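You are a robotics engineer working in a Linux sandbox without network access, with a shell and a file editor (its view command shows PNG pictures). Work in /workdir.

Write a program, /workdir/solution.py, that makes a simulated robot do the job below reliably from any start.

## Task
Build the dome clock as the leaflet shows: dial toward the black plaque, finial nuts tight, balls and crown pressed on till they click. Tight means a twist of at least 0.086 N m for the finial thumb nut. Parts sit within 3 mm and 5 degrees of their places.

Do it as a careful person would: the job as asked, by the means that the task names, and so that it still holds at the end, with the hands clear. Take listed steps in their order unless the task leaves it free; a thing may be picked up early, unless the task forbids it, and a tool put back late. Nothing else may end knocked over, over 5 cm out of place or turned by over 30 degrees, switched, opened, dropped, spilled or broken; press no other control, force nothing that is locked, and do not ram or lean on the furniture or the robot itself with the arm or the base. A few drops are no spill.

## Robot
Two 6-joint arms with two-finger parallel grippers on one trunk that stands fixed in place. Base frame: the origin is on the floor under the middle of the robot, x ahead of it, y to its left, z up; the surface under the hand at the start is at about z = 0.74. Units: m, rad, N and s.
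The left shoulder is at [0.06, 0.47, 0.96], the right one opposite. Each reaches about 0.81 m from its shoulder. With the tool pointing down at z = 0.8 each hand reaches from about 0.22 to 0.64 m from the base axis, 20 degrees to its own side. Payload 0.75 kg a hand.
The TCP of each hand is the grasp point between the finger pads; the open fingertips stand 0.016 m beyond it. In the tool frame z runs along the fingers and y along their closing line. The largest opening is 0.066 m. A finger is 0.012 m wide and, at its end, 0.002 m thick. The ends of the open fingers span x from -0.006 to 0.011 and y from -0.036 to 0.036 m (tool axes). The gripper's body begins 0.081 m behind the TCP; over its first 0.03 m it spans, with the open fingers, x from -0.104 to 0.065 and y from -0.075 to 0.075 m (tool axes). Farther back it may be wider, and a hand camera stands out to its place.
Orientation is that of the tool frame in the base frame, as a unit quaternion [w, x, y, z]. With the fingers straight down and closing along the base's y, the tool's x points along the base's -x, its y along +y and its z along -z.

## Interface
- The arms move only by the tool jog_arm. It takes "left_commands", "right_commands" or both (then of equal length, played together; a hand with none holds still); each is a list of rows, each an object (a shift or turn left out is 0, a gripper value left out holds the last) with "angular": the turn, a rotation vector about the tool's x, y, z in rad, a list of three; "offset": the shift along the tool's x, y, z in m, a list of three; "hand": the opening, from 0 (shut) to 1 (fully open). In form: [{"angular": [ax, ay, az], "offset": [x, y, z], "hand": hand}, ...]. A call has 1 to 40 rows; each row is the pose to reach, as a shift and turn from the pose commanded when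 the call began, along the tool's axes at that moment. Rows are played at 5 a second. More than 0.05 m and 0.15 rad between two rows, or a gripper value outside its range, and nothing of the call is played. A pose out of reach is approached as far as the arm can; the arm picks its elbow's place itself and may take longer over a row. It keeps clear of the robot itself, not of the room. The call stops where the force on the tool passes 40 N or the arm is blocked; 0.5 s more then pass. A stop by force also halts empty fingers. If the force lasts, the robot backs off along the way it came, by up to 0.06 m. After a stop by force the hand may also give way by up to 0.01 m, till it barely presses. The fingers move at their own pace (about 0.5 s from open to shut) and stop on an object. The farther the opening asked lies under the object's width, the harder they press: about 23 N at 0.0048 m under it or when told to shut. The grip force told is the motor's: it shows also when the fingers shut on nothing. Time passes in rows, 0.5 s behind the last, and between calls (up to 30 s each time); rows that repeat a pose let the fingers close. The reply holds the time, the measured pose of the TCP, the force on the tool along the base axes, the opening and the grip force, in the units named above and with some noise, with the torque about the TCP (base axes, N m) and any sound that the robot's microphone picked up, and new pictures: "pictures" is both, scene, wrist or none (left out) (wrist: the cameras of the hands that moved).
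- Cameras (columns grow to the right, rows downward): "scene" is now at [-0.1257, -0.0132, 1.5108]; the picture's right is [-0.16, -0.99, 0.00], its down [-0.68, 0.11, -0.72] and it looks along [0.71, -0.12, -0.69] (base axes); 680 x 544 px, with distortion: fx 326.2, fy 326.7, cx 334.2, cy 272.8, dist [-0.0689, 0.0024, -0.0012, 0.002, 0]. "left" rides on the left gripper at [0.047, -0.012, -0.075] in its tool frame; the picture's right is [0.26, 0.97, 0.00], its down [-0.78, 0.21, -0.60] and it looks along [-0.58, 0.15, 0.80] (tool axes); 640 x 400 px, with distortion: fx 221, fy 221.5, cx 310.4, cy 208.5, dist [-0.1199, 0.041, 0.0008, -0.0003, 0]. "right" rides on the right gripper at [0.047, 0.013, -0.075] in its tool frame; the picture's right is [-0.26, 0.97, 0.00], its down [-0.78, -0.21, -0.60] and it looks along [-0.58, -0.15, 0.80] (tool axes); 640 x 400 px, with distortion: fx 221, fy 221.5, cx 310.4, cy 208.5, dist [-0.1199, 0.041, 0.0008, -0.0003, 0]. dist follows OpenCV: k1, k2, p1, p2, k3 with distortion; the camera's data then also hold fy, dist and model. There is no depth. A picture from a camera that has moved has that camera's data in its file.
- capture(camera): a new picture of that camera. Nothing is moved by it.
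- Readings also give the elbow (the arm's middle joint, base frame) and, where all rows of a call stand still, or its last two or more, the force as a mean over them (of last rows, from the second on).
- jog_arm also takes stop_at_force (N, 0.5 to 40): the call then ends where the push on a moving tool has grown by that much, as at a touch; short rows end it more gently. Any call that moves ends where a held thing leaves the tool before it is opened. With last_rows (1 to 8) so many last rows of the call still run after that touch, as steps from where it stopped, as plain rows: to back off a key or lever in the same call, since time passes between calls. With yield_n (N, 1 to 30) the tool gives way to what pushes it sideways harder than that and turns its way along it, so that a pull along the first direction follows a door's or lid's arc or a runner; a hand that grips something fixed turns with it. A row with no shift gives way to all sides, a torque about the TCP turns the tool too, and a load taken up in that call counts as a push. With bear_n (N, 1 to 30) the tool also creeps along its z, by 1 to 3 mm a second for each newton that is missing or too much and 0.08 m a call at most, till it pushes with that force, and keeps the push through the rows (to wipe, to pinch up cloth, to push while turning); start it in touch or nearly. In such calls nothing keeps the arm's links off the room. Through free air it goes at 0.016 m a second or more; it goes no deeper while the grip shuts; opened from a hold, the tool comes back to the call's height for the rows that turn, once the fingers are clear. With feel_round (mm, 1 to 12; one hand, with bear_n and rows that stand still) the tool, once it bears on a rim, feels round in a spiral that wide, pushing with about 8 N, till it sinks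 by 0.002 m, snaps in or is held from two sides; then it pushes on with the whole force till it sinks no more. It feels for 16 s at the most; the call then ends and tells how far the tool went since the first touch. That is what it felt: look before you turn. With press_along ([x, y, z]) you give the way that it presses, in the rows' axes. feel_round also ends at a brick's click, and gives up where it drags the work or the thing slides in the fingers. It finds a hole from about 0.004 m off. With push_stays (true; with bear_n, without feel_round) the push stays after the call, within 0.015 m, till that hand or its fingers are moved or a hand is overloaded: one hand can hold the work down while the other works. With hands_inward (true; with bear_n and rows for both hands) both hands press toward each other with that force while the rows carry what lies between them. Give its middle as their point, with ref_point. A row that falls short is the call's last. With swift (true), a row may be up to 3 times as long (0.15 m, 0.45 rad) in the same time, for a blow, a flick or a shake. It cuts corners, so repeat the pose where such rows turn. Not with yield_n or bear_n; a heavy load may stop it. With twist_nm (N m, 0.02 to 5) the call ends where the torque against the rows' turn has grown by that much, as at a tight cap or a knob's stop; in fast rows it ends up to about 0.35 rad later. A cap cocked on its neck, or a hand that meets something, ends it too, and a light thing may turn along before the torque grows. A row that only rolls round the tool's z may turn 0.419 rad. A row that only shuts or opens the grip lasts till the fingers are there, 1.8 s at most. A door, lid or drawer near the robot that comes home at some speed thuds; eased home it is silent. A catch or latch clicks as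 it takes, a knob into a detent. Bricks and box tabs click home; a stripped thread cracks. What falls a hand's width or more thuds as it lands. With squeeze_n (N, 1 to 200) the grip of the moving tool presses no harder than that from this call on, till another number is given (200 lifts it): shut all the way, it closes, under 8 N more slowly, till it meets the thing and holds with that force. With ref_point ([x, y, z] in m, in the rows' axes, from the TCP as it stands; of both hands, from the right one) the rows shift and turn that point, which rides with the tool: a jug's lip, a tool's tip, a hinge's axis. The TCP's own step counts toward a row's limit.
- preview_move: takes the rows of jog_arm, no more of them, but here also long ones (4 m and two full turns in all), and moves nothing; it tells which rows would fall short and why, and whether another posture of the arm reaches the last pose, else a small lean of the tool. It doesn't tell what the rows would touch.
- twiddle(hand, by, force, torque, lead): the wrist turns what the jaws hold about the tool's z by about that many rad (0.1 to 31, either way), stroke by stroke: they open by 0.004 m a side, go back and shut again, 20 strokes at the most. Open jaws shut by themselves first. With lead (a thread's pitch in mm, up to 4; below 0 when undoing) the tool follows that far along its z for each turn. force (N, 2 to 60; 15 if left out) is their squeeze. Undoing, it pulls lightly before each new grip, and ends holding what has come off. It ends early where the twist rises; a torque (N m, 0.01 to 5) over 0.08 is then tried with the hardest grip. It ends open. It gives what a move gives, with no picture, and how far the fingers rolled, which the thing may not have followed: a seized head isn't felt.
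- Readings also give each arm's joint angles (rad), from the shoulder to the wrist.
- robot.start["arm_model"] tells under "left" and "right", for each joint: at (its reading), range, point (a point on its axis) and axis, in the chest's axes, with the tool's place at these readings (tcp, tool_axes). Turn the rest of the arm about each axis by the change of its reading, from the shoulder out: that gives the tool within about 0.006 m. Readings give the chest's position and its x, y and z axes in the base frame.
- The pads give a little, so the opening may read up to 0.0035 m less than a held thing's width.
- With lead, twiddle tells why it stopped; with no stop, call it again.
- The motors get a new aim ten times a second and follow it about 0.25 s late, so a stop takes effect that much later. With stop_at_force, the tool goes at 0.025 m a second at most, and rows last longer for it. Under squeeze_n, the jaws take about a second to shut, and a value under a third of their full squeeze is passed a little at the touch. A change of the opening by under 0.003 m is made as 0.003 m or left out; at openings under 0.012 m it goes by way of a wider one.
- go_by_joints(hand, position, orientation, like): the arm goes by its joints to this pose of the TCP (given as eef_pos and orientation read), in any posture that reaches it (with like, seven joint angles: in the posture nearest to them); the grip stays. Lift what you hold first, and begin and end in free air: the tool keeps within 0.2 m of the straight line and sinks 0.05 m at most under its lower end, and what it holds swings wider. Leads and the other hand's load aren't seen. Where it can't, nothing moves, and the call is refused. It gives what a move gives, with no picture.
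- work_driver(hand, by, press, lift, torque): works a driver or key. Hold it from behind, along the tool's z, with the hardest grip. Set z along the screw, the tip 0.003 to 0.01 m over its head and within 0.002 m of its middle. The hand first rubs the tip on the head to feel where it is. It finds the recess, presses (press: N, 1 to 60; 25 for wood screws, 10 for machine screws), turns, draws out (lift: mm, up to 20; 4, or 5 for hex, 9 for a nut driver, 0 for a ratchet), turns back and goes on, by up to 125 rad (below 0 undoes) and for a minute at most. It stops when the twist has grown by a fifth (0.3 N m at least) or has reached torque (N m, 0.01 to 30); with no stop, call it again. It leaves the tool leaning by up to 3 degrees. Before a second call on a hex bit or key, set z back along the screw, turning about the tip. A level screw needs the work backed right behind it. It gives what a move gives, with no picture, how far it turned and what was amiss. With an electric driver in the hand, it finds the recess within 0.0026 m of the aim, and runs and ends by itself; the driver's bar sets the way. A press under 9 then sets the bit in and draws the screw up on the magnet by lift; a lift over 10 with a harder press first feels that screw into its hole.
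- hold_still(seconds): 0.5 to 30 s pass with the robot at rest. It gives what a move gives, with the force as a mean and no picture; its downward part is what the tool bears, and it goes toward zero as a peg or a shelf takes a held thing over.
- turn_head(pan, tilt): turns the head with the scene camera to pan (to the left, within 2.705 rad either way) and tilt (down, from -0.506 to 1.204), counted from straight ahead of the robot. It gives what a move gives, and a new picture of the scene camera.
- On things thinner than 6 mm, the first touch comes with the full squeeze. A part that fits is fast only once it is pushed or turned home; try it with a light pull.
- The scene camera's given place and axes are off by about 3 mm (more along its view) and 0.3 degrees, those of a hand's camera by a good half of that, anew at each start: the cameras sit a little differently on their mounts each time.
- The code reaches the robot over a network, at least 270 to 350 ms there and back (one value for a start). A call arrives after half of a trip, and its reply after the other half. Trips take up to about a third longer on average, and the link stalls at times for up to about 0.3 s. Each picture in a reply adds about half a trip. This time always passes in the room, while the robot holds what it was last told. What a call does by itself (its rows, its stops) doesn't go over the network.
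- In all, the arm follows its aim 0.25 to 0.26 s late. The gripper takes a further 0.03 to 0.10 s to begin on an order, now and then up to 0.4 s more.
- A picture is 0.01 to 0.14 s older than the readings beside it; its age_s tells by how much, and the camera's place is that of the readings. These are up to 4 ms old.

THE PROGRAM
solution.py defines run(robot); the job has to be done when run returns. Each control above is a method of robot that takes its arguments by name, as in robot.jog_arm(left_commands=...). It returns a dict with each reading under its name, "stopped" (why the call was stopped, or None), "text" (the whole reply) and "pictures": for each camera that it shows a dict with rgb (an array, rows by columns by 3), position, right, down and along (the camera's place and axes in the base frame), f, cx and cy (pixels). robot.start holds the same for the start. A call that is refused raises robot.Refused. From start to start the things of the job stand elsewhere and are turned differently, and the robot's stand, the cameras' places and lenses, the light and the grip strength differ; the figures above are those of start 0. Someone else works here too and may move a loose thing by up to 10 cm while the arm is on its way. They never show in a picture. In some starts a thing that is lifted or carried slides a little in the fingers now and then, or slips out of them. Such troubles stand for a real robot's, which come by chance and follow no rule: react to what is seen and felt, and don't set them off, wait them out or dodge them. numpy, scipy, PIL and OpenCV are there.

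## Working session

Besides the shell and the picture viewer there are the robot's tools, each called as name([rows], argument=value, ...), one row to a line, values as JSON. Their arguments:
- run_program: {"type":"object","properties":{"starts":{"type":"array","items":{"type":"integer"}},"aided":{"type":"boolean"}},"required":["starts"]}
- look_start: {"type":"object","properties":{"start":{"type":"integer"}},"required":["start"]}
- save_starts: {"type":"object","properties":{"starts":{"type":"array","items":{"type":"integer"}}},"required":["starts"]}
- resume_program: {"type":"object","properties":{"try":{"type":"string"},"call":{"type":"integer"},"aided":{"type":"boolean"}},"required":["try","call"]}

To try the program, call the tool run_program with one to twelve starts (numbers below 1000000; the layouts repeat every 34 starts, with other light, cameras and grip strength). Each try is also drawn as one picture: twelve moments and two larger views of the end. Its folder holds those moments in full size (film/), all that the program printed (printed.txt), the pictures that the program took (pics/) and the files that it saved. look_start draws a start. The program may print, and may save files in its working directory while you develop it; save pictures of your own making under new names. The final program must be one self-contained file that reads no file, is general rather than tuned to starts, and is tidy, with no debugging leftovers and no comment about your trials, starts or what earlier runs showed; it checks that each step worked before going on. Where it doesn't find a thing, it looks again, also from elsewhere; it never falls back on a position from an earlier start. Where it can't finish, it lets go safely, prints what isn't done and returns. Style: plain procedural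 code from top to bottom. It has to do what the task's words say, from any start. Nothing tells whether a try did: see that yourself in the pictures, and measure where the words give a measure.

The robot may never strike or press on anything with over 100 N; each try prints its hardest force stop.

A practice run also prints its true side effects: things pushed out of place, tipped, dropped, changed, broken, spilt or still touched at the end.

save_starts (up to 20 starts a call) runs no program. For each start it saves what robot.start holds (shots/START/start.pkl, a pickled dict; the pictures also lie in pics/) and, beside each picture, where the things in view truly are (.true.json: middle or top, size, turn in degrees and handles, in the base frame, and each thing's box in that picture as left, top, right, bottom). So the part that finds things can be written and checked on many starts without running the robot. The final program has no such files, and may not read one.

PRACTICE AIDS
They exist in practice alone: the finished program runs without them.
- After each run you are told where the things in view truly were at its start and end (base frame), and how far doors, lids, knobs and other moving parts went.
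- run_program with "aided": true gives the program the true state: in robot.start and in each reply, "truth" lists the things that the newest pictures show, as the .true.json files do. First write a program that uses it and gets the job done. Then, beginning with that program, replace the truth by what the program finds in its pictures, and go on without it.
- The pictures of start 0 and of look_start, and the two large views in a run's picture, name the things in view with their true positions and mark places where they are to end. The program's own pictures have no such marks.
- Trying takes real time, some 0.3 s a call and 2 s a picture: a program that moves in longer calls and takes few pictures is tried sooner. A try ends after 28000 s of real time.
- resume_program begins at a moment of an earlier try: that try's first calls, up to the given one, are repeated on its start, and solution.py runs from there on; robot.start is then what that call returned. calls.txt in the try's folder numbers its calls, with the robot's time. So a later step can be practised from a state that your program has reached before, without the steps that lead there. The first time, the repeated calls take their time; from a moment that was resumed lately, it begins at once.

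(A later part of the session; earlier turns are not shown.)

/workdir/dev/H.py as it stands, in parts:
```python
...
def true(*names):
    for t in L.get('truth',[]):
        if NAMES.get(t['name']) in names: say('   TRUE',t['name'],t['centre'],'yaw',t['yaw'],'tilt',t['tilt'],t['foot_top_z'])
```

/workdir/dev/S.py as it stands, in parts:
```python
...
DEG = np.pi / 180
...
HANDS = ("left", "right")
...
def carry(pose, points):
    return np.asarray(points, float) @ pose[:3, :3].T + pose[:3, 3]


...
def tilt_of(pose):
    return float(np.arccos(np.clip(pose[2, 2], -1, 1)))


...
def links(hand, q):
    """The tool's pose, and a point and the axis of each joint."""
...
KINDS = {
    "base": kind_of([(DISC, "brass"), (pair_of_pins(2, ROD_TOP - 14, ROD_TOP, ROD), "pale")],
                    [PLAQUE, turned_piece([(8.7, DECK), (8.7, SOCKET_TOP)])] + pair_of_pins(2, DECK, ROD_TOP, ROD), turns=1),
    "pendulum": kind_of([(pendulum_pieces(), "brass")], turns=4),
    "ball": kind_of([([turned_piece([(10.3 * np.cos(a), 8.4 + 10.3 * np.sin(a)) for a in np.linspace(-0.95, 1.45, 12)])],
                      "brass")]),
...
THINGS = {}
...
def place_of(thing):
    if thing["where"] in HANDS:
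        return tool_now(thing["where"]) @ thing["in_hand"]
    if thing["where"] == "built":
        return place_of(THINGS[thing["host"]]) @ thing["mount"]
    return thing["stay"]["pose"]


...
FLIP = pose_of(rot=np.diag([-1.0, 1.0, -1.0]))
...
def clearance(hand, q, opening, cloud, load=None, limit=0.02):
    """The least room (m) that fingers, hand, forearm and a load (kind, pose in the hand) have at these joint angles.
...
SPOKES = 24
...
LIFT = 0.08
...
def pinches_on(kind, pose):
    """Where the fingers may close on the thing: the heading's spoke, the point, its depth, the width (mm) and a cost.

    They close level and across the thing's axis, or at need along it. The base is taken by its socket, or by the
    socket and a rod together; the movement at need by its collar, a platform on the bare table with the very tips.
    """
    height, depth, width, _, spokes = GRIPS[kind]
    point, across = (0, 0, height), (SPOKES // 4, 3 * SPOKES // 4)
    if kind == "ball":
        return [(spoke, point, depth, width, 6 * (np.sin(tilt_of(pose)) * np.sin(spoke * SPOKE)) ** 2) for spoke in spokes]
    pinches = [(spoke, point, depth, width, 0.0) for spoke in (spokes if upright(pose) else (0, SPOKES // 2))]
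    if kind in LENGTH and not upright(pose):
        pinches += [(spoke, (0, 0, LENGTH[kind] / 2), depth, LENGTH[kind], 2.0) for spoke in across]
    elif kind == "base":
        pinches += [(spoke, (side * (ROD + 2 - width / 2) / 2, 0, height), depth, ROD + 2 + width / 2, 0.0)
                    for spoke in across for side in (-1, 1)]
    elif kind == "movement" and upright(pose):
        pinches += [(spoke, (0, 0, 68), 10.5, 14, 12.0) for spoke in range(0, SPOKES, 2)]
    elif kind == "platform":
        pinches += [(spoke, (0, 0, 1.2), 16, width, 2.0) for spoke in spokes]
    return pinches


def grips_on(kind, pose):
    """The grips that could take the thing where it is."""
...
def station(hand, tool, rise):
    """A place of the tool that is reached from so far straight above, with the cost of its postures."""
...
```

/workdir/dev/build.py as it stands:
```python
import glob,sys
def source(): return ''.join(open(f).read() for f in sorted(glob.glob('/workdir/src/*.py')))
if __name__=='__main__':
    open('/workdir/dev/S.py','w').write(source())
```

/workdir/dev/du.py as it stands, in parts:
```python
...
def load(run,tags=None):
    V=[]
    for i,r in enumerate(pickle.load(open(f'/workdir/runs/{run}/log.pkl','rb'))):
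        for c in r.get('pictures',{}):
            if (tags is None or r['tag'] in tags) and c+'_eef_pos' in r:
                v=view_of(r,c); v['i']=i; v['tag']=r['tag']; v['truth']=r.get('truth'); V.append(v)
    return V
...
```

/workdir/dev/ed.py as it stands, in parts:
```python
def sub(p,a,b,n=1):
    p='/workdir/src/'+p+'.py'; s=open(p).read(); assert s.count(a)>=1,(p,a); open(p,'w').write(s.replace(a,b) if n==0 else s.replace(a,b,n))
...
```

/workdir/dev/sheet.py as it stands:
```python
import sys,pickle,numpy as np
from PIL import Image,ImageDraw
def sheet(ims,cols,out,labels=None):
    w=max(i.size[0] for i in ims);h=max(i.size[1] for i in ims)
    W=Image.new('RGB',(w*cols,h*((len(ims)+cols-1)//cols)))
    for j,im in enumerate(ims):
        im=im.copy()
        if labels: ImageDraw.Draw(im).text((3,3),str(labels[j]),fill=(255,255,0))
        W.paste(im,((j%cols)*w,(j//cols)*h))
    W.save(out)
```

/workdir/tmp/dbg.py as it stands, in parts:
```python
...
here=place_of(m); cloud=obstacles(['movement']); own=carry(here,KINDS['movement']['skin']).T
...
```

```bash
cd /workdir; cat src/l_steps.py
```

```text
# ---------------------------------------------------------------- bringing the base within reach of both hands

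BASE_RADIUS = 0.079
# What it costs to clear a kind of thing out of the base's way.
BOTHER = {"pillar": 3.0, "platform": 3.0, "dome": 3.0, "nut": 0.3}


def distance_to_way(points, start, end):
    way = end - start
    share = np.clip((points[:, :2] - start) @ way / max(way @ way, 1e-9), 0, 1)
    return np.linalg.norm(points[:, :2] - start - share[:, None] * way, axis=1)


def in_the_way(goal):
    """The things that the base would come near if it slid straight to the goal, or would hem in against the robot."""
    start, found = place_of(THINGS["base"])[:2, 3], []
    for thing in THINGS.values():
        if thing["name"] != "base" and thing["where"] == "loose":
            pose = place_of(thing)
            room = distance_to_way(carry(pose, KINDS[thing["kind"]]["skin"][::7]), start, goal[:2, 3]).min() - BASE_RADIUS
            if room < 0.014 * (norm(start - goal[:2, 3]) > 0) or (
                    thing["kind"] not in FIXTURES and pose[0, 3] < 0.24 and gap(pose, goal) < 0.19):
                found.append(thing)
    return found


def awkwardness(pose):
    """How hard the clock is to build there: each rod has to be near one shoulder, and the middle near both."""
    points = carry(pose, MM * np.array([[0, 0, 0], [-ROD, 0, 0], [ROD, 0, 0]]))[:, :2]
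    spans = np.array([np.linalg.norm(points - SHOULDER[hand][:2], axis=1) for hand in HANDS])
    tall = [middle_of(THINGS["dome"])[None]] if "dome" in THINGS else []
    room = np.linalg.norm(np.vstack(tall + [ROOM["leaflet"], [[9, 9, 9]]])[:, :2] - points[0], axis=1).min()
    return (max(spans[:, 1:].min(0).max() - 0.49, 0) / 0.035) ** 2 + (max(spans[:, 0].max() - 0.54, 0) / 0.035) ** 2 \
        + (max(0.26 - room, 0) / 0.06) ** 2


def work_pose():
    """The best pose for the base, counting the trouble of getting it there; None if it had best stay."""
    here, spots, bother = place_of(THINGS["base"]), ROOM["table"], {}

    def trouble(pose):
        things = in_the_way(pose)
        for thing in (thing for thing in things if thing["name"] not in bother):
            movable = thing["kind"] not in FIXTURES
            bother[thing["name"]] = BOTHER.get(thing["kind"], 1.0) + 12 * (not has_grip(thing)) if movable else np.inf
        return sum(bother[thing["name"]] for thing in things)

    best = (awkwardness(here) + min(trouble(here), 30) - 1.5, None)
    for spot in spots[(ROOM["inside"] > BASE_RADIUS + 0.012) & (spots[:, 0] < 0.47) & (np.abs(spots[:, 1]) < 0.1)]:
        poses = [pose_of([*spot, TABLE], rot_z(yaw_of(here) + turn)) for turn in np.arange(-90, 91, 15) * DEG]
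        cost, pose = min(((awkwardness(pose) + 0.6 * abs(wrap(yaw_of(pose) - yaw_of(here))), pose) for pose in poses),
                         key=lambda option: option[0])
        if cost < best[0]:
            best = min(best, (cost + trouble(pose), pose), key=lambda option: option[0])
    return best[1]


def plan_drag(goal):
    """A grip with which one hand can slide the base to the goal, turning it as far as it can; that takes the wide grip."""
    here, cloud, best = place_of(THINGS["base"]), obstacles(["base"]), {"cost": np.inf}
    own, twist = carry(here, KINDS["base"]["skin"]).T, twist_between(here, goal)
    for share in (1, 0.5, 0):
        end = twisted(here, twist * [1, 1, 1, 1, 1, share])
        for hand in HANDS:
            for grip in filter(lambda grip: share == 0 or grip["width"] > 0.05, grips_on("base", here)):
                take = station(hand, here @ grip["grip"], LIFT)
                cost = take["cost"] + 3 * (1 - share) * abs(twist[5])
                way = [between(here, end, part) @ grip["grip"] for part in np.linspace(0, 1, 7)]
                path = cost < best["cost"] and joints_along(hand, way + [shifted(way[-1], LIFT * UP)], take["path"][0])
                if path:
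                    cost += max(map(strain, path))
                    if cost < best["cost"]:
                        cost += crowding(take, grip["opening"], cloud, own) + crowding({"hand": hand, "path": path, "crowding": None},
                                                                                       grip["opening"], cloud)
                    if cost < best["cost"]:
                        best = dict(grip, cost=cost, hand=hand, take=take, goal=end)
    if best["cost"] == np.inf:
        raise RuntimeError("no hand can take hold of the base")
    return best


def drag(plan):
    base, hand = THINGS["base"], plan["hand"]
    grasp(base, plan)
    start, grip = place_of(base), inverse(place_of(base)) @ tool_now(hand)
    count = 1 + int(max(gap(start, plan["goal"]) / 0.04, abs(twist_between(start, plan["goal"])[5]) / 0.35))
    for k in [*range(1, count + 1), count]:
        done = slide(hand, shifted(between(start, plan["goal"], k / count) @ grip, 0.001 * UP), pace=0.01)
        if not done or abs(width_now(hand) - plan["width"]) > 0.003:
            break
        pose = tool_now(hand) @ inverse(grip)
        put_disc(pose_of([*pose[:2, 3], TABLE], rot_z(yaw_of(pose))), 0.004 if k == count else 0.015)
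    ARMS[hand]["trim"][:] = 0
    rest(hand)
    set_opening(hand, plan["opening"])
    rise(hand, LIFT)
    settle_base(40 * DEG)


def keep_free(start, end):
    spots = ROOM["table"]
    spots = spots[distance_to_way(spots, start[:2, 3], end[:2, 3]) < BASE_RADIUS + 0.015]
    ROOM["reserved"] = np.c_[spots, np.full(len(spots), TABLE)]


def make_room():
    """Moves away the small parts that the hands couldn't take any more once the clock stands beside them."""
    base = place_of(THINGS["base"])
    keep_free(base, base)
    ROOM["coming"] = np.vstack([carry(shifted(base, PLATFORM_SEAT * MM * UP), KINDS[kind]["skin"])
                                for kind in ("platform", "movement")])
    ROOM["reserved"] = np.vstack([ROOM["reserved"], ROOM["coming"]])
    try:
        for name in ("nut 1", "nut 2", "movement", "crown"):
            if name in THINGS and gap(place_of(THINGS[name]), base) < 0.2 and not has_grip(THINGS[name]):
                ROOM["coming"], coming = np.zeros((0, 3)), ROOM["coming"]
                put_away(THINGS[name])
                ROOM["coming"] = coming
    finally:
        ROOM["coming"] = np.zeros((0, 3))


def place_base():
    """Slides the base to where both hands reach it, clearing loose parts out of its way."""
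    for _ in range(4):
        goal = work_pose()
        if goal is None:
            break
        keep_free(place_of(THINGS["base"]), goal)
        for thing in in_the_way(goal):
            if not (put_away(thing) or clear_round(thing) and put_away(thing)):
                raise RuntimeError("the %s can't be moved out of the base's way" % thing["kind"])
        drag(plan_drag(goal))
    make_room()
    if not check_front("base"):
        raise RuntimeError("the plaque can't be made out")


# ---------------------------------------------------------------- the steps of the leaflet

# Heights of the seats above the base's underside (mm), and where the balls sit on the pendulum.
PILLAR_SEAT, PLATFORM_SEAT, DOME_SEAT = 28.0, 98.0, 19.5
NUT_STOP = 0.005  # a nut slides down its rod till it is so far above the platform
NUT_HOLD = 0.0215  # the TCP's height above the platform while a nut is turned
PINS = [spun(np.eye(4), (45 + 90 * k) * DEG) @ pose_of([PIN_CIRCLE * MM, 0, 18 * MM]) for k in range(4)]


def next_of(kind):
    """The name of a part of this kind that is still to be put on: one in a hand, else the nearest."""
    left = [thing for thing in THINGS.values() if thing["kind"] == kind and thing["where"] in ("loose", *HANDS)]
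    if not left:
        raise RuntimeError("a %s is not to be found" % kind)
    return min(left, key=lambda thing: (thing["where"] == "loose") * gap(place_of(thing), place_of(THINGS["base"])))["name"]


def vacant(seats, host, kind):
    places = [inverse(place_of(THINGS[host])) @ place_of(thing) for thing in built(kind)]
    return [seat for seat in seats if all(gap(seat, place) > 0.01 for place in places)]


def on_rods(height):
    return [pose_of(MM * np.array([side * ROD, 0, height])) for side in (-1, 1)]


def fit_pendulum():
    if not built("pendulum"):
        seat_part("pendulum", "base", all_round(pose_of([0, 0, 28 * MM]), 4), (SOCKET_TOP - 28) * MM, 0.10)
    examine("pendulum", 8 * DEG)


def press_ball(ball):
    for _ in range(3):
        if ball["clicked"]:
            return
        press_on(ball, 0.0187, 0)
        examine("pendulum", 44 * DEG)
        if not ball["clicked"] and not sits(ball):
            lose(ball)
            raise RuntimeError("a ball has come off its pin")
    if not ball["clicked"]:
        raise RuntimeError("a ball doesn't click")


def stand_ball(name):
    """Makes sure that a ball stands on its flat; where the hand can't lean far enough, it is turned there by stages."""
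    for _ in range(8):
        if known(name)["where"] in HANDS:
            return
        examine_ball(name)
        ball = THINGS[name]
        if upright(place_of(ball)):
            return
        if not has_grip(ball):
            clear_round(ball)
        plan = plan_turning(ball)
        take(ball, plan)
        set_down(ball, plan)
    raise RuntimeError("a ball won't stand on its flat")


def plan_turning(ball):
    """The carry that sets a ball down as nearly upright as can be; for one that lies on its top, any heading will do."""
    here, spots, best = place_of(ball), free_spots(ball)[:5], (np.inf, None)
    if tilt_of(here) > 170 * DEG:
        away = min((here[:2, 3] - SHOULDER[hand][:2] for hand in HANDS), key=norm)
        here = pose_of(here[:3, 3], rot_z(np.arctan2(away[1], away[0])) @ rot_y(179.9 * DEG))
        put_at_rest(ball["name"], here, 0.001, 0.002)
    for stage, tilt in enumerate(tilt for tilt in BALL_TILTS if tilt * DEG < tilt_of(here) + 0.1):
        for number, spot in enumerate(spots):
            if best[0] > 3 * stage + 0.5 * number:
                plan = plan_carry(ball, here, all_rests("ball", spot, rot_y(tilt * DEG)), LIFT)
                if plan and plan["cost"] + 3 * stage + 0.5 * number < best[0]:
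                    best = (plan["cost"] + 3 * stage + 0.5 * number, plan)
    if not best[1]:
        raise RuntimeError("no hand can turn a ball")
    return best[1]


def fit_balls():
    """Opposite pins take their balls in turn, so that the pendulum leans as little as can be."""
    if THINGS["pendulum"]["where"] != "watched":
        examine("pendulum", 44 * DEG)
    while True:
        for ball in built("ball"):
            press_ball(ball)
        pins = vacant(PINS, "pendulum", "ball")
        if not pins:
            return
        if len(pins) == 3:
            pins = [max(pins, key=lambda pin: gap(pin, built("ball")[0]["mount"]))]
        name = next_of("ball")
        stand_ball(name)
        seat_part(name, "pendulum", [pose for pin in pins for pose in all_round(pin)], 0.006, 0.075)
        if THINGS[name]["clicked"]:
            examine("pendulum", 44 * DEG)


def true_pendulum():
    """Turns the pendulum by its knob till its arms stand midway between the rods."""
    for _ in range(5):
        settle_base(25 * DEG)
        pendulum = examine("pendulum", 20 * DEG)
        turn = wrap(yaw_of(place_of(THINGS["base"])) - yaw_of(place_of(pendulum)), np.pi / 2)
        if abs(turn) < 2 * DEG:
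            fasten(pendulum, "base", place_of(pendulum))
            return
        goal = pose_of(place_of(pendulum)[:3, 3], rot_z(yaw_of(place_of(pendulum)) + turn))
        plan = plan_carry(pendulum, place_of(pendulum), [goal], LIFT)
        if not plan:
            raise RuntimeError("no hand can turn the pendulum")
        grasp(pendulum, plan)
        slide(plan["hand"], goal @ inverse(place_of(pendulum)) @ tool_now(plan["hand"]), pace=0.01, learn=False)
        fasten(pendulum, "base", goal)
        leave(plan)
    raise RuntimeError("the pendulum doesn't stay as it is turned")


def fit_pillars():
    while len(built("pillar")) < 2:
        seats = [pose for seat in vacant(on_rods(PILLAR_SEAT), "base", "pillar") for pose in all_round(seat)]
        seat_part(next_of("pillar"), "base", seats, (ROD_TOP - PILLAR_SEAT) * MM, 0.125)


def fit_platform():
    if not built("platform"):
        settle_base(15 * DEG)
        seats = all_round(pose_of([0, 0, PLATFORM_SEAT * MM]), 2)
        seat_part("platform", "base", seats, (ROD_TOP - PLATFORM_SEAT) * MM, 0.07)
    examine_top(12 * DEG)


def pinch_line(hand):
    """The upright plane midway between the pads, as a level direction and a distance along it."""
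    tool = tool_now(hand)
    return tool[:2, 1], tool[:2, 1] @ carry(tool, ARMS[hand]["point"])[:2]


def hover(hand, foot, shift=(0, 0), least=-2.0, **options):
    """Rests the arm over the nut whose foot is to end there, making up for what the hand has sunk or risen."""
    high = tool_now(hand)[2, 3] - foot[2] - NUT_HOLD
    rest(hand, shift, np.clip(high / 0.003, least, 0.7), **options)


def regrip(hand, foot, back):
    """Opens, rolls back and shuts on the nut again. Each grip tells more of where its foot is, which is corrected."""
    last = pinch_line(hand)
    foot[:2] += last[0] * (last[1] - last[0] @ foot[:2])
    hover(hand, foot, opening=0.026)
    if back:
        roll(hand, back)
    for attempt in range(3):
        if attempt:
            set_opening(hand, 0.026)
        for _ in range(4):
            off, high = foot - carry(tool_now(hand), ARMS[hand]["point"]), tool_now(hand)[2, 3] - foot[2] - NUT_HOLD
            if norm(off[:2]) < 0.001 and -0.0025 < high < 0.003:
                break
            hover(hand, foot, off)
        set_opening(hand, 0)
        if not 0.011 < width_now(hand) < 0.019:
            raise RuntimeError("the fingers have lost the nut")
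        line = pinch_line(hand)
        if abs(np.linalg.det([last[0], line[0]])) > 0.5:
            foot[:2] = np.linalg.solve([last[0], line[0]], [last[1], line[1]])
        else:
            foot[:2] += line[0] * (line[1] - line[0] @ foot[:2])
        if abs(carry(inverse(tool_now(hand)), foot + 0.0105 * UP)[0] - ARMS[hand]["point"][0]) < 0.0017:
            break
    hover(hand, foot, least=-0.3)


def twist_now(hand):
    return NOW["reply"][hand + "_wrist_torque"][2]


def screw_down(hand, foot, free):
    """Runs the nut down its rod stroke by stroke, then turns it slowly till the twist shows that it is tight.

    The twists that are read while it runs free are gathered in 'free'.
    """
    ARMS[hand]["point"] = np.array([0.001, 0, 0.01])
    rest(hand, down=1.0)
    for _ in range(22):
        left = 2.6 - MIRROR[hand] * joints_now(hand)[5]
        count, stiff = max(int(left / 1.2), 1), False
        for _ in range(count):
            stiff = not roll(hand, left / count, twist_nm=0.2) or twist_now(hand) > np.median(free) + 0.075
            if stiff:
                break
            free.append(twist_now(hand))
        if stiff:
            regrip(hand, foot, min(0.0, 0.5 - MIRROR[hand] * joints_now(hand)[5]))
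            twists = [0.0, 0.0]
            for _ in range(14):
                roll(hand, 0.08)
                twists.append(twist_now(hand) - np.median(free))
                if np.median(twists[-3:]) > 0.115:
                    hover(hand, foot, opening=0.026)
                    return
        regrip(hand, foot, -2.6 - MIRROR[hand] * joints_now(hand)[5])
    raise RuntimeError("a nut doesn't get tight")


def tighten(nut):
    """Takes a nut that sits on its rod from above and screws it down; the base may slide meanwhile."""
    pose = shifted(place_of(nut), NUT_STOP * UP)
    plan = plan_carry(nut, pose, [pose], LIFT, steepest=0)
    if not plan:
        raise RuntimeError("no hand can turn a nut")
    watch("base", doubt_of(0.001, 0.015))
    grasp(nut, dict(plan, grip=shifted(plan["grip"], NUT_STOP * UP)))
    was, foot = place_of(nut)[:3, 3], place_of(nut)[:3, 3].copy()
    try:
        screw_down(plan["hand"], foot, nut.setdefault("free", [WRIST_DRAG] * 3))
        nut["tight"] = True
    finally:
        put_disc(shifted(place_of(THINGS["base"]), foot - was), 0.008)
    rise(plan["hand"], 0.06)


def fit_nuts():
    while True:
        slack = [nut for nut in built("nut") if not nut["tight"]]
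        rods = vacant(on_rods(PLATFORM_SEAT + 3), "base", "nut")
        if slack and not sits(slack[0], (NUT_STOP, NUT_STOP / 2, 0)):
            lose(slack[0])
            raise RuntimeError("a nut isn't on its rod")
        if slack:
            tighten(slack[0])
            settle_base(32 * DEG)
        elif rods:
            seat_part(next_of("nut"), "base", [pose for rod in rods for pose in all_round(rod)],
                      (ROD_TOP - PLATFORM_SEAT - 3) * MM, 0.06, short=NUT_STOP)
            examine_top(8 * DEG)
        else:
            return


def fit_movement():
    if not built("movement"):
        movement = known("movement")
        for _ in range(3):
            if not upright(movement["stay"]["pose"]):
                shift_aside("movement", lambda pose: upright(pose) and {"cost": 0.0})
        if not upright(movement["stay"]["pose"]):
            raise RuntimeError("no hand can stand the movement up")
        if movement["where"] == "loose" and not check_front("movement"):
            put_away(movement)
            raise RuntimeError("the dial can't be made out")
        platform = examine("platform", 4 * DEG)
        turn = np.pi * (place_of(platform)[:3, 1] @ place_of(THINGS["base"])[:3, 1] < 0)
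        seat_part("movement", "platform", [pose_of([0, 0, 3 * MM], rot_z(turn))], 0.010, 0.07)
        fasten(platform, "base", place_of(platform))
    examine("movement", 4 * DEG)


def fit_crown():
    if not built("crown"):
        seat_part("crown", "movement", all_round(pose_of([0, 0, 64.2 * MM])), 0.0078, 0.06)
    crown = THINGS["crown"]
    if not crown["clicked"]:
        press_on(crown, 0.0257, 0.009)
    if not crown["clicked"]:
        examine("movement", 8 * DEG)
        if not sits(crown, (0, 0.002, 0.004)):
            lose(crown)
        raise RuntimeError("the crown doesn't click")
    fasten(THINGS["movement"], "base", place_of(THINGS["movement"]))


def dome_is_home():
    """Measures the dome by its knob, and tells whether that stands where it does on a dome that is all the way down."""
    base = watch("base", doubt_of(0.002))
    dome = put("dome", place_of(THINGS["dome"]), doubt_of(0.005, height=0.004))
    views = []
    try:
        for _ in range(3):
            views.append(look_at(middle_of(dome), 0.1, views))
        seen = sum("dome" in notice(view, ["base", "dome"]) for view in views)
    finally:
        fasten(dome, "base", place_of(dome))
    if seen < 2:
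        raise RuntimeError("the dome doesn't show on the base")
    return gap(place_of(dome), place_of(base)) < 0.006 and dome["mount"][2, 3] < DOME_SEAT * MM + 0.0035


def fit_dome():
    seats = all_round(pose_of([0, 0, DOME_SEAT * MM]))
    if not built("dome"):
        watch("base", doubt_of(0.003, 0.03))
        close_views([middle_of(THINGS["base"])], 0.16, 2)
        seat_part("dome", "base", seats, 0.085, 0.205)
    for offset in SEARCH:
        if dome_is_home():
            return
        dome = THINGS["dome"]
        seat = pose_of(carry(place_of(THINGS["base"]), DOME_SEAT * MM * UP), place_of(dome)[:3, :3])
        plan = plan_carry(dome, place_of(dome), [seat], LIFT)
        if not plan:
            break
        grasp(dome, plan)
        goal = shifted(seat @ inverse(place_of(dome)) @ tool_now(plan["hand"]), offset)
        rise(plan["hand"], 0.015)
        slide(plan["hand"], shifted(goal, 0.025 * UP), pace=0.005)
        let_down(plan["hand"], goal, 0.008, 0.0)
        fasten(dome, "base", seat)
        leave(plan)
    raise RuntimeError("the dome doesn't go all the way down")


STEPS = [("finding the parts", survey), ("placing the base", place_base), ("the pendulum", fit_pendulum), ("the balls", fit_balls),
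         ("turning the pendulum true", true_pendulum), ("the pillars", fit_pillars), ("the platform", fit_platform),
         ("the nuts", fit_nuts), ("the movement", fit_movement), ("the crown", fit_crown), ("the dome", fit_dome),
         ("clearing the hands", park)]
```

```bash
cd /workdir; cat tmp/dbg.py; cat dev/dry.py; cat dev/ed.py; cat dev/st.py; cat dev/lg.py
```

```text
import sys; sys.path.insert(0,'/workdir/dev')
from dry import *
layout(4)
for title,step in S.STEPS[1:8]: step()
m=THINGS['movement']; print(place_of(m)[:3,3],yaw_of(place_of(m))/DEG,has_grip(m), place_of(THINGS['base'])[:3,3])
for t in THINGS.values():
    if t['where']=='loose': print(t['name'],middle_of(t)*1e3)
here=place_of(m); cloud=obstacles(['movement']); own=carry(here,KINDS['movement']['skin']).T
for hand in HANDS:
    for g in grips_on('movement',here):
        p=station(hand,here@g['grip'],LIFT)
        if p['cost']<9: print(hand,round(tilt_of(p['tool']@FLIP)/DEG),round(p['cost'],1),crowding(p,g['opening'],cloud,own))
print(len(free_spots(m)))
"""kinematic dry run: dry.py layouts... (no vision, no physics)"""
import sys,time,traceback; sys.path.insert(0,'/workdir/dev'); sys.path.insert(0,'/workdir/tmp')
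from du import *
import S
V='-v' in sys.argv
Q={}; W={}; C={'t':0,'want':None}; EV=[]
class Robot:
    class Refused(Exception): pass
S.NOW['robot']=Robot
def reply():
    r={'stopped':None,'text':''}
    for h in HANDS:
        p=tool_at(h,Q[h]); x,y,z,w=Rotation.from_matrix(p[:3,:3]).as_quat()
        r.update({h+'_eef_pos':p[:3,3],h+'_orientation':[w,x,y,z],h+'_joint angles':np.insert(Q[h],2,0),h+'_gripper_width':W[h],h+'_wrist_force':[0,0,0],h+'_wrist_torque':[0,0,0]})
    S.NOW['reply']=r; return r
def check(h):
    th=held_by(h)
def slide(h,goal,**k):
    st=tool_now(h)
    for s in np.linspace(0,1,6)[1:]:
        q=true_joints(h,between(st,goal,s),Q[h])
        if q is None: raise RuntimeError('slide out of reach')
        if (q<JOINT_LOW).any() or (q>JOINT_HIGH).any(): raise RuntimeError('slide joint limit')
        Q[h]=q
    reply(); C['t']+=1.8; return True
def swing(h,q,splits=2): C['t']+=3; Q[h]=np.array(q); reply(); return True
def set_opening(h,o,**k):
    W[h]=o if o>0 or C['want'] is None else C['want']; C['want']=None if o==0 else C['want']; reply(); C['t']+=1.5
def picture(h):
    C['t']+=1.3; return {'pose':tool_now(h)@MOUNT[h],'seen':list(THINGS),'camera':h}
reach0=S.reach_for
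def reach_for(t,plan):
    reach0(t,plan); C['want']=plan['width']
    EV.append(f"take {t['name']} {plan['hand'][0]} lean{tilt_of(plan['take']['tool']@FLIP)/DEG:.0f} c{plan['cost']:.1f}")
sd0=S.set_down
def set_down(t,plan): EV.append(f"  down {np.round(plan['goal'][:2,3],2)} tilt{tilt_of(plan['goal'])/DEG:.0f}"); sd0(t,plan)
drag0=S.drag
def drag(plan):
    a=place_of(THINGS['base']); drag0(plan); b=place_of(THINGS['base']); EV.append(f"  drag {np.round(a[:2,3],2)} {yaw_of(a)/DEG:.0f} -> {np.round(b[:2,3],2)} {yaw_of(b)/DEG:.0f}")
def press(h,g,f,**k): S.NOW['part']['clicked']=True; return True
def screw(h,f,free): C['t']+=70; set_opening(h,.026)
def ft(thing,first,views,within): return 2
def eb(name):
    V=[]; c=middle_of(THINGS[name]); o=[]
    for k in range(4):
        pl=viewpoint(c,.045,V,low=True)
        if not pl: o.append('none'); break
        V.append(look_from(*pl)); d=V[-1]['pose'][:3,3]-c; o.append(f"{pl[0][0]}{np.arctan2(d[1],d[0])/DEG:.0f}/{np.arcsin(d[2]/norm(d))/DEG:.0f}/{norm(d)*1e3:.0f}")
    EV.append(f"EXAM {np.round(c[:2],2)} "+' '.join(o))
def sink(h,g): return slide(h,g)
for k,f in dict(slide=slide,swing=swing,set_opening=set_opening,picture=picture,look=picture,look_for=lambda t,h:True,take_in=lambda v:v,notice=lambda v,n=None:list(THINGS),measure_held=lambda *a:True,
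  sink=sink,let_down=lambda h,g,e,s:slide(h,shifted(g,s*UP)),nudge=lambda *a:None,rest=lambda *a,**k:True,press=press,screw_down=screw,find_turn=ft,find_rods=lambda v,w:put('base',place_of(THINGS['base']),doubt_of(.001)),
  front_evidence=lambda *a:1.,reach_for=reach_for,set_down=set_down,drag=drag,take_stock=lambda:None,sits=lambda *a:True,examine_ball=eb,dome_is_home=lambda:True).items(): setattr(S,k,f)
def layout(i):
    st=pickle.load(open(f'/workdir/shots/{i}/start.pkl','rb'))
    map_room(view_of(st,'scene')); ROOM['reserved']=np.zeros((0,3)); LOST.clear()
    seed(truth(i))
    for h in HANDS: Q[h]=PARKED.copy(); W[h]=WIDEST
    reply()
if __name__=='__main__':
  for i in [int(a) for a in sys.argv[1:] if a[0]!='-']:
    layout(i); C['t']=0; EV.clear(); t0=time.time(); times=[]; res='ok'
    for title,step in S.STEPS[1:]:
        t1=time.time()
        try: step()
        except RuntimeError as e: res=f'FAIL {title}: {e}'; break
        except Exception: res=traceback.format_exc(); break
        times.append(round(time.time()-t1))
    b=place_of(THINGS['base'])
    print(i,res,'sim %.0f'%C['t'],'cpu',times,'downs',sum('down' in e for e in EV),'drags',sum('drag' in e for e in EV),'maxc',max([float(e.split(' c')[-1]) for e in EV if e.startswith('take')]+[0]),np.round(b[:2,3],2),round(yaw_of(b)/DEG),flush=True)
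    if V: print('   '+'; '.join(EV))
def sub(p,a,b,n=1):
    p='/workdir/src/'+p+'.py'; s=open(p).read(); assert s.count(a)>=1,(p,a); open(p,'w').write(s.replace(a,b) if n==0 else s.replace(a,b,n))
def redef(p,name,text):
    """replaces a top-level function by the text ('' removes it)"""
    import re
    p='/workdir/src/'+p+'.py'; s=open(p).read(); a=s.index('def '+name+'(')
    m=re.search(r'\n\n\n(?=\S)|\Z',s[a:]); b=a+m.start()
    text=text.strip('\n')
    s=s[:a]+text+s[b:]+('\n' if b==len(s) else '') if text else s[:a]+s[b+3:]
    open(p,'w').write(s)
"""st.py runprefix..: attempts per seating, and mishaps"""
import sys,glob,re,collections
D=collections.defaultdict(list)
for pre in sys.argv[1:]:
  for f in sorted(glob.glob(f'/workdir/runs/{pre}*/log.txt')):
    cur=None
    for l in open(f,errors='ignore'):
        if l.startswith('> seat_part'): cur=l.split()[2]; k=0
        if l.startswith('< let_down') and cur:
            k+=1
            if 'True' in l: D[cur].append(k); cur=None
        if l.startswith('!!') and "doesn't go on" in l and cur: D[cur].append(-k); cur=None
for k,v in D.items(): print(k,dict(sorted(collections.Counter(v).items())))
"""lg.py run [from] [to] [T] [s]: compact log (s: steps only)"""
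import sys,re,glob
a=int(sys.argv[2]) if len(sys.argv)>2 else 0; b=int(sys.argv[3]) if len(sys.argv)>3 else 99999; n=0; out=[]; steps='s' in sys.argv[4:]
for l in open(glob.glob(f'/workdir/runs/{sys.argv[1]}*/log.txt')[0]):
    m=re.match(r' *(\d+) +[\d./]+ (\w+) ',l)
    if m: n=int(m.group(1))
    if not a<=n<=b: continue
    if steps and (m and not re.search(r"\['|stop",l) or l.startswith(('< notice','< lower','< align','< measure_held True','> bring','> preview','> leave'))): continue
    l=re.sub(r", 'press_along': \[[^]]*\]","",l.rstrip()); l=re.sub(r' T\[[^]]*\]','',l) if 'T' not in sys.argv[4:] else l; l=l.replace("{'pictures': 'wrist'}",'pic').replace('jog_ar','j'); l=re.sub(r' +',' ',l)
    l=re.sub(r' [\d.]+/\d+ ',' ',l); l=re.sub(r' g[\d.]+','',l) if 'g' not in sys.argv[4:] else l
    if l.startswith('<') and out and not steps: out[-1]+=' '+l
    else: out.append((f'{n} ' if steps and not m else '')+l)
print('\n'.join(x[:(700 if 'CHECKP' in x and 'c' in sys.argv[4:] else 30 if 'CHECKP' in x else 300)] for x in out))
```

View /workdir/shots/4/pics/000_scene.png

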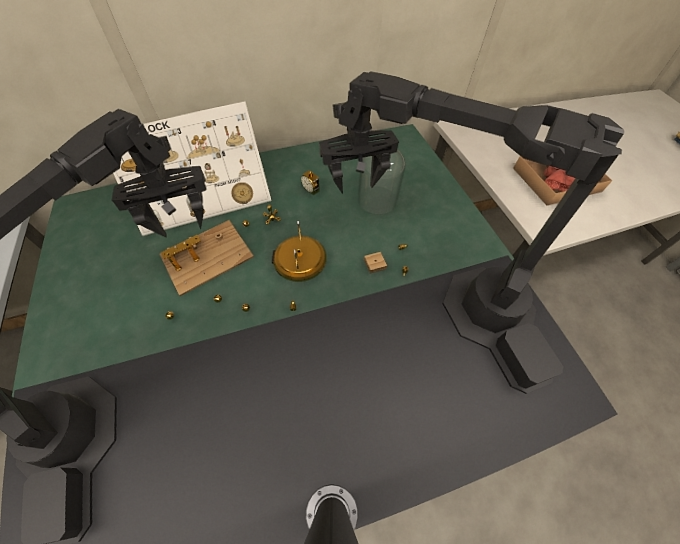

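```bash
cd /workdir/dev; python -c "import du,H"; cd ..; time python tmp/dbg.py
```

```text
[ 0.66 -0.2   0.74] -153.0 False [ 0.31 -0.01  0.74]
base [310.   -10.   753.85]
movement [ 658.91 -194.82  776.  ]
dome [ 550.  -393.   948.9]
crown [ 260.  -361.   748.4]
block [ 310.  -290.   749.3]
board [485. 174. 744.]
right 40 0.5 inf
right 40 0.5 inf
right 30 0.5 inf
right 30 0.5 inf
right 30 0.5 inf
right 30 0.4 inf
right 30 0.6 inf
right 40 0.5 inf
right 40 0.4 inf
right 40 0.5 inf
right 50 0.7 inf
right 50 1.8 inf
right 50 0.7 inf
24
real	0m19.870s
user	0m19.473s
sys	0m0.201s
```

```bash
cd /workdir; cat >> tmp/dbg.py <<'E'
dome=carry(place_of(THINGS['dome']),KINDS['dome']['skin']).T
for hand in HANDS:
    for g in grips_on('movement',here):
        p=station(hand,here@g['grip'],LIFT)
        if p['cost']<9:
            print(hand,g['cost'],round(tilt_of(p['tool']@FLIP)/DEG),[round(1e3*clearance(hand,q,g['opening'],c,limit=0.012),1) for c in (cloud,dome,own) for q in p['path'][:1]+p['path'][-1:]], np.round(links(hand,p['path'][0])[1][3],2))
E
python tmp/dbg.py | tail -13; python dev/dry.py -v 4 5
```

```text
right 12.0 40 [-28.4, 4.7, -28.4, 4.7, -1.1, 12.0] [ 0.58 -0.31  0.97]
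right 12.0 40 [12.0, 12.0, 12.0, 12.0, -1.7, 12.0] [ 0.52 -0.19  0.97]
right 12.0 30 [-14.6, 12.0, -14.6, 12.0, -1.2, 12.0] [ 0.6  -0.29  0.99]
right 12.0 30 [12.0, 12.0, 12.0, 12.0, -1.8, 12.0] [ 0.55 -0.19  0.99]
right 12.0 30 [12.0, 12.0, 12.0, 12.0, -1.6, 12.0] [ 0.56 -0.19  0.99]
right 12.0 30 [12.0, 12.0, 12.0, 12.0, -1.1, 12.0] [ 0.57 -0.24  0.99]
right 12.0 30 [12.0, 12.0, 12.0, 12.0, -1.3, 12.0] [ 0.6  -0.28  0.99]
right 12.0 40 [12.0, 12.0, 12.0, 12.0, -1.2, 12.0] [ 0.53 -0.19  0.97]
right 12.0 40 [12.0, 12.0, 12.0, 12.0, -1.0, 12.0] [ 0.54 -0.26  0.97]
right 12.0 40 [12.0, 12.0, 12.0, 12.0, -1.1, 12.0] [ 0.59 -0.31  0.97]
right 12.0 50 [12.0, 12.0, 12.0, 12.0, -1.1, 12.0] [ 0.5  -0.19  0.95]
right 12.0 50 [7.0, 12.0, 7.0, 12.0, -1.1, 12.0] [ 0.52 -0.27  0.95]
right 12.0 50 [np.float64(-14.2), 12.0, np.float64(-14.2), 12.0, -1.1, 12.0] [ 0.57 -0.33  0.95]
4 FAIL the movement: no hand can bring the movement to its place sim 1505 cpu [3, 0, 11, 0, 1, 0, 2] downs 4 drags 1 maxc 3.1 [ 0.31 -0.01] 116
   take nut 2 r lean15 c1.0;   down [ 0.42 -0.25] tilt90; take base r lean15 c0.1;   drag [ 0.39 -0.09] 161 -> [ 0.31 -0.01] 116; take pendulum r lean30 c0.7; EXAM [0.28 0.09] l66/23/129 l5/29/177 l91/58/129 l86/23/129; take ball 4 l lean30 c1.1; EXAM [0.33 0.16] l27/38/129 l87/38/129 l-169/58/129 l-69/58/129; take ball 3 l lean15 c1.1; EXAM [0.57 0.04] r-126/24/130 l165/29/177 r-126/24/130 l127/80/129; take ball 2 l lean40 c2.6;   down [0.31 0.17] tilt124; EXAM [0.32 0.17] l106/23/129 l7/38/129 l-169/58/129 l-69/58/129; take ball 2 l lean40 c0.8;   down [0.32 0.18] tilt51; EXAM [0.32 0.17] l106/23/129 l7/38/129 l-169/58/129 l-69/58/129; take ball 2 l lean30 c0.6;   down [0.32 0.17] tilt0; EXAM [0.32 0.17] l106/23/129 l7/38/129 l-169/58/129 l-69/58/129; take ball 2 l lean15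 c1.2; EXAM [0.31 0.28] l-74/23/129 l46/23/129 l106/23/129 l-169/58/129; take ball 1 l lean15 c1.4; take pillar 2 l lean15 c0.1; take pillar 1 l lean15 c0.5; take platform l lean15 c0.8; take nut 2 r lean40 c3.1; take nut 2 r lean0 c0.4; take nut 1 r lean50 c2.6; take nut 1 l lean0 c0.4
5 ok sim 1683 cpu [3, 0, 5, 0, 0, 0, 3, 20, 0, 0, 0] downs 5 drags 1 maxc 13.3 [ 0.38 -0.01] -75
   take nut 1 r lean0 c0.1;   down [ 0.31 -0.15] tilt90; take base r lean15 c0.3;   drag [ 0.53 -0.1 ] -90 -> [ 0.38 -0.01] -75; take pendulum l lean40 c1.5; EXAM [0.48 0.06] l107/38/129 r-84/29/177 l-149/58/129 l65/29/177; take ball 2 l lean30 c1.0; EXAM [0.36 0.14] l126/23/129 l27/38/129 l-173/38/129 l106/23/129; take ball 1 l lean15 c1.3; EXAM [0.52 0.17] l-153/38/129 l91/58/129 l-49/58/129 r-124/29/177; take ball 3 l lean0 c3.3; EXAM [0.68 0.22] l-173/38/129 l127/38/129 l87/80/129 l-153/38/129; take ball 4 l lean30 c1.9; take pillar 2 l lean15 c0.2; take pillar 1 l lean30 c0.7; take platform l lean15 c1.0; take nut 1 r lean15 c0.5;   down [ 0.45 -0.17] tilt90; take nut 1 r lean50 c2.5; take nut 1 r lean0 c0.6; take nut 2 r lean0 c0.1;   down [ 0.45 -0.17] tilt90; take nut 2 r lean50 c2.5; take nut 2 l lean0 c0.6; take dome r lean30 c0.4;   down [ 0.56 -0.33] tilt0; take movement r lean30 c13.3;   down [ 0.46 -0.17] tilt0; take movement r lean15 c0.6; take crown r lean50 c1.7; take dome r lean40 c0.7
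```

```bash
cd /workdir; cat dev/du.py | sed -n 1,200p | grep -n "def truth" -A28; python - <<'E'
import json,glob
for i in range(34):
    f=glob.glob(f'/workdir/shots/{i}/pics/*scene*.true.json')[0]
    d=json.load(open(f)); d=d if isinstance(d,list) else d.get('things',d)
    print(i,[ (t['tilt']) for t in d if 'ball' in t['name']],end='; ')
E
```

```text
52:def truth_poses(T):
53-    out=[]
54-    for t in T:
55-        k=NAMES.get(t['name'])
56-        if not k: continue
57-        x,y,z=t['centre']; R=rot_z(t['yaw']*DEG); foot=t['foot_top_z'][0]
58-        if k in('nut','crown') and t['tilt']>45:
59-            R=R@rot_z(np.pi*(k=='crown'))@rot_y(np.pi/2); p=np.array([x,y,foot+{'nut':.008,'crown':.0084}[k]])-R[:,2]*{'nut':.014,'crown':.017}[k]
60-        elif k=='ball' and t['tilt']>20:
61-            R=R@rot_y(t['tilt']*DEG); p=np.array([x,y,.7503])-R[:,2]*.0084
62-        else: p=np.array([x,y,.7595 if k=='platform' and abs(foot-.76)<.002 else foot])+R@[0,{'base':.001,'movement':.002}.get(k,0),0]
63-        out.append((k,pose_of(p,R)))
64-    return out
65-def seed(T,noise=0,spread=None,rng=np.random.default_rng(0)):
66-    THINGS.clear(); STAYS.clear(); n={}
67-    for k,p in truth_poses(T):
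68-        n[k]=n.get(k,-1)+1; name=k+(' %d'%(n[k]+1) if k in('ball','nut','pillar') else '')
69-        put(name,twisted(p,np.r_[rng.normal(size=2)*noise,0,0,0,rng.normal()*noise*5]),np.array([.01,.01,.0003,.002,.002,.1]) if spread is None else spread)
70-def compare(T):
71-    P=truth_poses(T); out=[]
72-    for t in THINGS.values():
73-        c=[p for k,p in P if k==t['kind']]
74-        if not c: continue
75-        p=place_of(t); mid=KINDS[t['kind']]['features'][0][0]['middle']*(t['kind'] in('nut','crown','ball')); q=min(c,key=lambda q:gap(p,q)); n=KINDS[t['kind']]['turns']
76-        ang=wrap(yaw_of(p)-yaw_of(q),2*np.pi/n)/DEG if n else np.arccos(np.clip(p[:3,2]@q[:3,2],-1,1))/DEG
77-        out.append((t['name'],(carry(p,mid)-carry(q,mid))*1e3,ang,len(t['stay']['sightings'])))
78-    return out
79-def pcompare(T): print('; '.join(f"{n} {d[0]:.1f},{d[1]:.1f},{d[2]:.1f} {a:.1f}° n{k}" for n,d,a,k in compare(T)))
0 [0, 0, 0, 0]; 1 [0, 0, 0, 0]; 2 [0, 0, 0, 0]; 3 [0, 0, 0, 0]; 4 [0, 124, 0, 0]; 5 [0, 0, 0, 0]; 6 [0, 0, 0, 0]; 7 [0, 0, 0, 0]; 8 [0, 0, 0, 0]; 9 [0, 0, 0, 0]; 10 [0, 0, 0, 0]; 11 [0, 0, 0, 0]; 12 [0, 0, 0, 0]; 13 [0, 0, 0, 0]; 14 [0, 0, 0, 0]; 15 [0, 0, 0, 0]; 16 [0, 0, 0, 0]; 17 [0, 0, 0, 0]; 18 [0, 0, 0, 0]; 19 [0, 0, 0, 0]; 20 [0, 0, 0, 0]; 21 [0, 0, 0, 0]; 22 [0, 0, 0, 0]; 23 [0, 0, 0, 0]; 24 [0, 0, 0, 0]; 25 [0, 71, 0, 0]; 26 [0, 0, 0, 0]; 27 [0, 0, 0, 0]; 28 [0, 0, 0, 0]; 29 [0, 0, 0, 0]; 30 [0, 0, 0, 0]; 31 [0, 0, 0, 0]; 32 [0, 0, 0, 0]; 33 [0, 0, 0, 0]; 
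```

```bash
cd /workdir; cat > tmp/e9.py <<'E'
import sys; sys.path.insert(0,'/workdir/dev')
from ed import *
sub('h_grips','''        pinches += [(spoke, (0, 0, 68), 10.5, 14, 12.0) for spoke in range(0, SPOKES, 2)]''','''        pinches += [(spoke, (0, -2.2, height), depth, 31.2, 4.0) for spoke in (0, SPOKES // 2)]''')
sub('h_grips','the movement at need by its collar, a platform','the movement at need by its dial and back, a platform')
E
python tmp/e9.py; cd dev; python -c "import du,H"; cd ..; (python dev/dry.py -v 4 15 | cut -c1-1500 | sed 's/EXAM[^;]*;//g' > tmp/d1.txt &  python dev/dry.py -v 5 16 | sed 's/EXAM[^;]*;//g' > tmp/d2.txt; wait); cat tmp/d1.txt tmp/d2.txt
```

```text
4 ok sim 1746 cpu [3, 0, 11, 0, 1, 0, 2, 3, 0, 1, 0] downs 5 drags 1 maxc 4.7 [ 0.31 -0.01] 116
   take nut 2 r lean15 c1.0;   down [ 0.42 -0.25] tilt90; take base r lean15 c0.1;   drag [ 0.39 -0.09] 161 -> [ 0.31 -0.01] 116; take pendulum r lean30 c0.7;  take ball 4 l lean30 c1.1;  take ball 3 l lean15 c1.1;  take ball 2 l lean40 c2.6;   down [0.31 0.17] tilt124;  take ball 2 l lean40 c0.8;   down [0.32 0.18] tilt51;  take ball 2 l lean30 c0.6;   down [0.32 0.17] tilt0;  take ball 2 l lean15 c1.2;  take ball 1 l lean15 c1.4; take pillar 2 l lean15 c0.1; take pillar 1 l lean15 c0.5; take platform l lean15 c0.8; take nut 2 r lean40 c3.1; take nut 2 r lean0 c0.4; take nut 1 r lean50 c2.6; take nut 1 l lean0 c0.4; take movement r lean30 c4.7;   down [ 0.41 -0.18] tilt0; take movement r lean15 c0.2; take crown r lean50 c1.7; take dome r lean30 c0.5
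15 ok sim 1693 cpu [4, 0, 7, 0, 1, 0, 7, 0, 2, 0, 0] downs 4 drags 1 maxc 2.8 [ 0.31 -0.01] -91
   take nut 1 l lean15 c0.1;   down [0.24 0.14] tilt90; take base r lean30 c0.4;   drag [ 0.5  -0.03] -91 -> [ 0.31 -0.01] -91; take pendulum l lean15 c0.2;  take ball 2 l lean30 c0.8;  take ball 3 l lean15 c1.4;  take ball 1 l lean30 c1.9;  take ball 4 l lean15 c2.7; take pillar 2 l lean15 c0.1; take pillar 1 l lean15 c0.4; take platform l lean15 c0.7; take nut 1 l lean15 c2.2;   down [0.35 0.25] tilt90; take nut 1 l lean50 c2.5; take nut 1 r lean0 c0.3; take nut 2 l lean15 c0.5;   down [0.27 0.16] tilt90; take nut 2 l lean50 c2.8; take nut 2 l lean0 c0.4; take movement l lean0 c0.5; take crown r lean30 c0.9;   down [ 0.51 -0.41] tilt90; take crown r lean50 c1.7; take dome r lean30 c0.5
5 ok sim 1668 cpu [3, 0, 5, 0, 0, 0, 4, 2, 0, 0, 0] downs 5 drags 1 maxc 3.3 [ 0.38 -0.01] -75
   take nut 1 r lean0 c0.1;   down [ 0.31 -0.15] tilt90; take base r lean15 c0.3;   drag [ 0.53 -0.1 ] -90 -> [ 0.38 -0.01] -75; take pendulum l lean40 c1.5;  take ball 2 l lean30 c1.0;  take ball 1 l lean15 c1.3;  take ball 3 l lean0 c3.3;  take ball 4 l lean30 c1.9; take pillar 2 l lean15 c0.2; take pillar 1 l lean30 c0.7; take platform l lean15 c1.0; take nut 1 r lean15 c0.5;   down [ 0.45 -0.17] tilt90; take nut 1 r lean50 c2.5; take nut 1 r lean0 c0.6; take nut 2 r lean0 c0.1;   down [ 0.45 -0.17] tilt90; take nut 2 r lean50 c2.5; take nut 2 l lean0 c0.6; take dome r lean15 c0.3;   down [ 0.55 -0.41] tilt0; take movement r lean40 c1.2;   down [ 0.47 -0.22] tilt0; take movement r lean15 c0.4; take crown r lean50 c1.7; take dome r lean40 c0.7
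16 ok sim 1475 cpu [2, 0, 6, 0, 1, 0, 2, 0, 2, 0, 0] downs 1 drags 1 maxc 3.0 [0.37 0.  ] 87
   take base r lean15 c0.2;   drag [ 0.42 -0.04] 87 -> [0.37 0.  ] 87; take pendulum l lean15 c0.3;  take ball 1 l lean30 c0.8;  take ball 3 l lean15 c1.5;  take ball 2 l lean30 c1.2;  take ball 4 l lean0 c1.6; take pillar 2 l lean15 c0.2; take pillar 1 l lean30 c0.6; take platform l lean15 c0.8; take nut 2 r lean40 c3.0; take nut 2 r lean0 c0.5; take nut 1 l lean40 c2.8; take nut 1 l lean0 c0.6; take movement r lean15 c0.5; take crown r lean30 c0.7;   down [ 0.36 -0.18] tilt90; take crown r lean50 c1.8; take dome r lean40 c0.7
```

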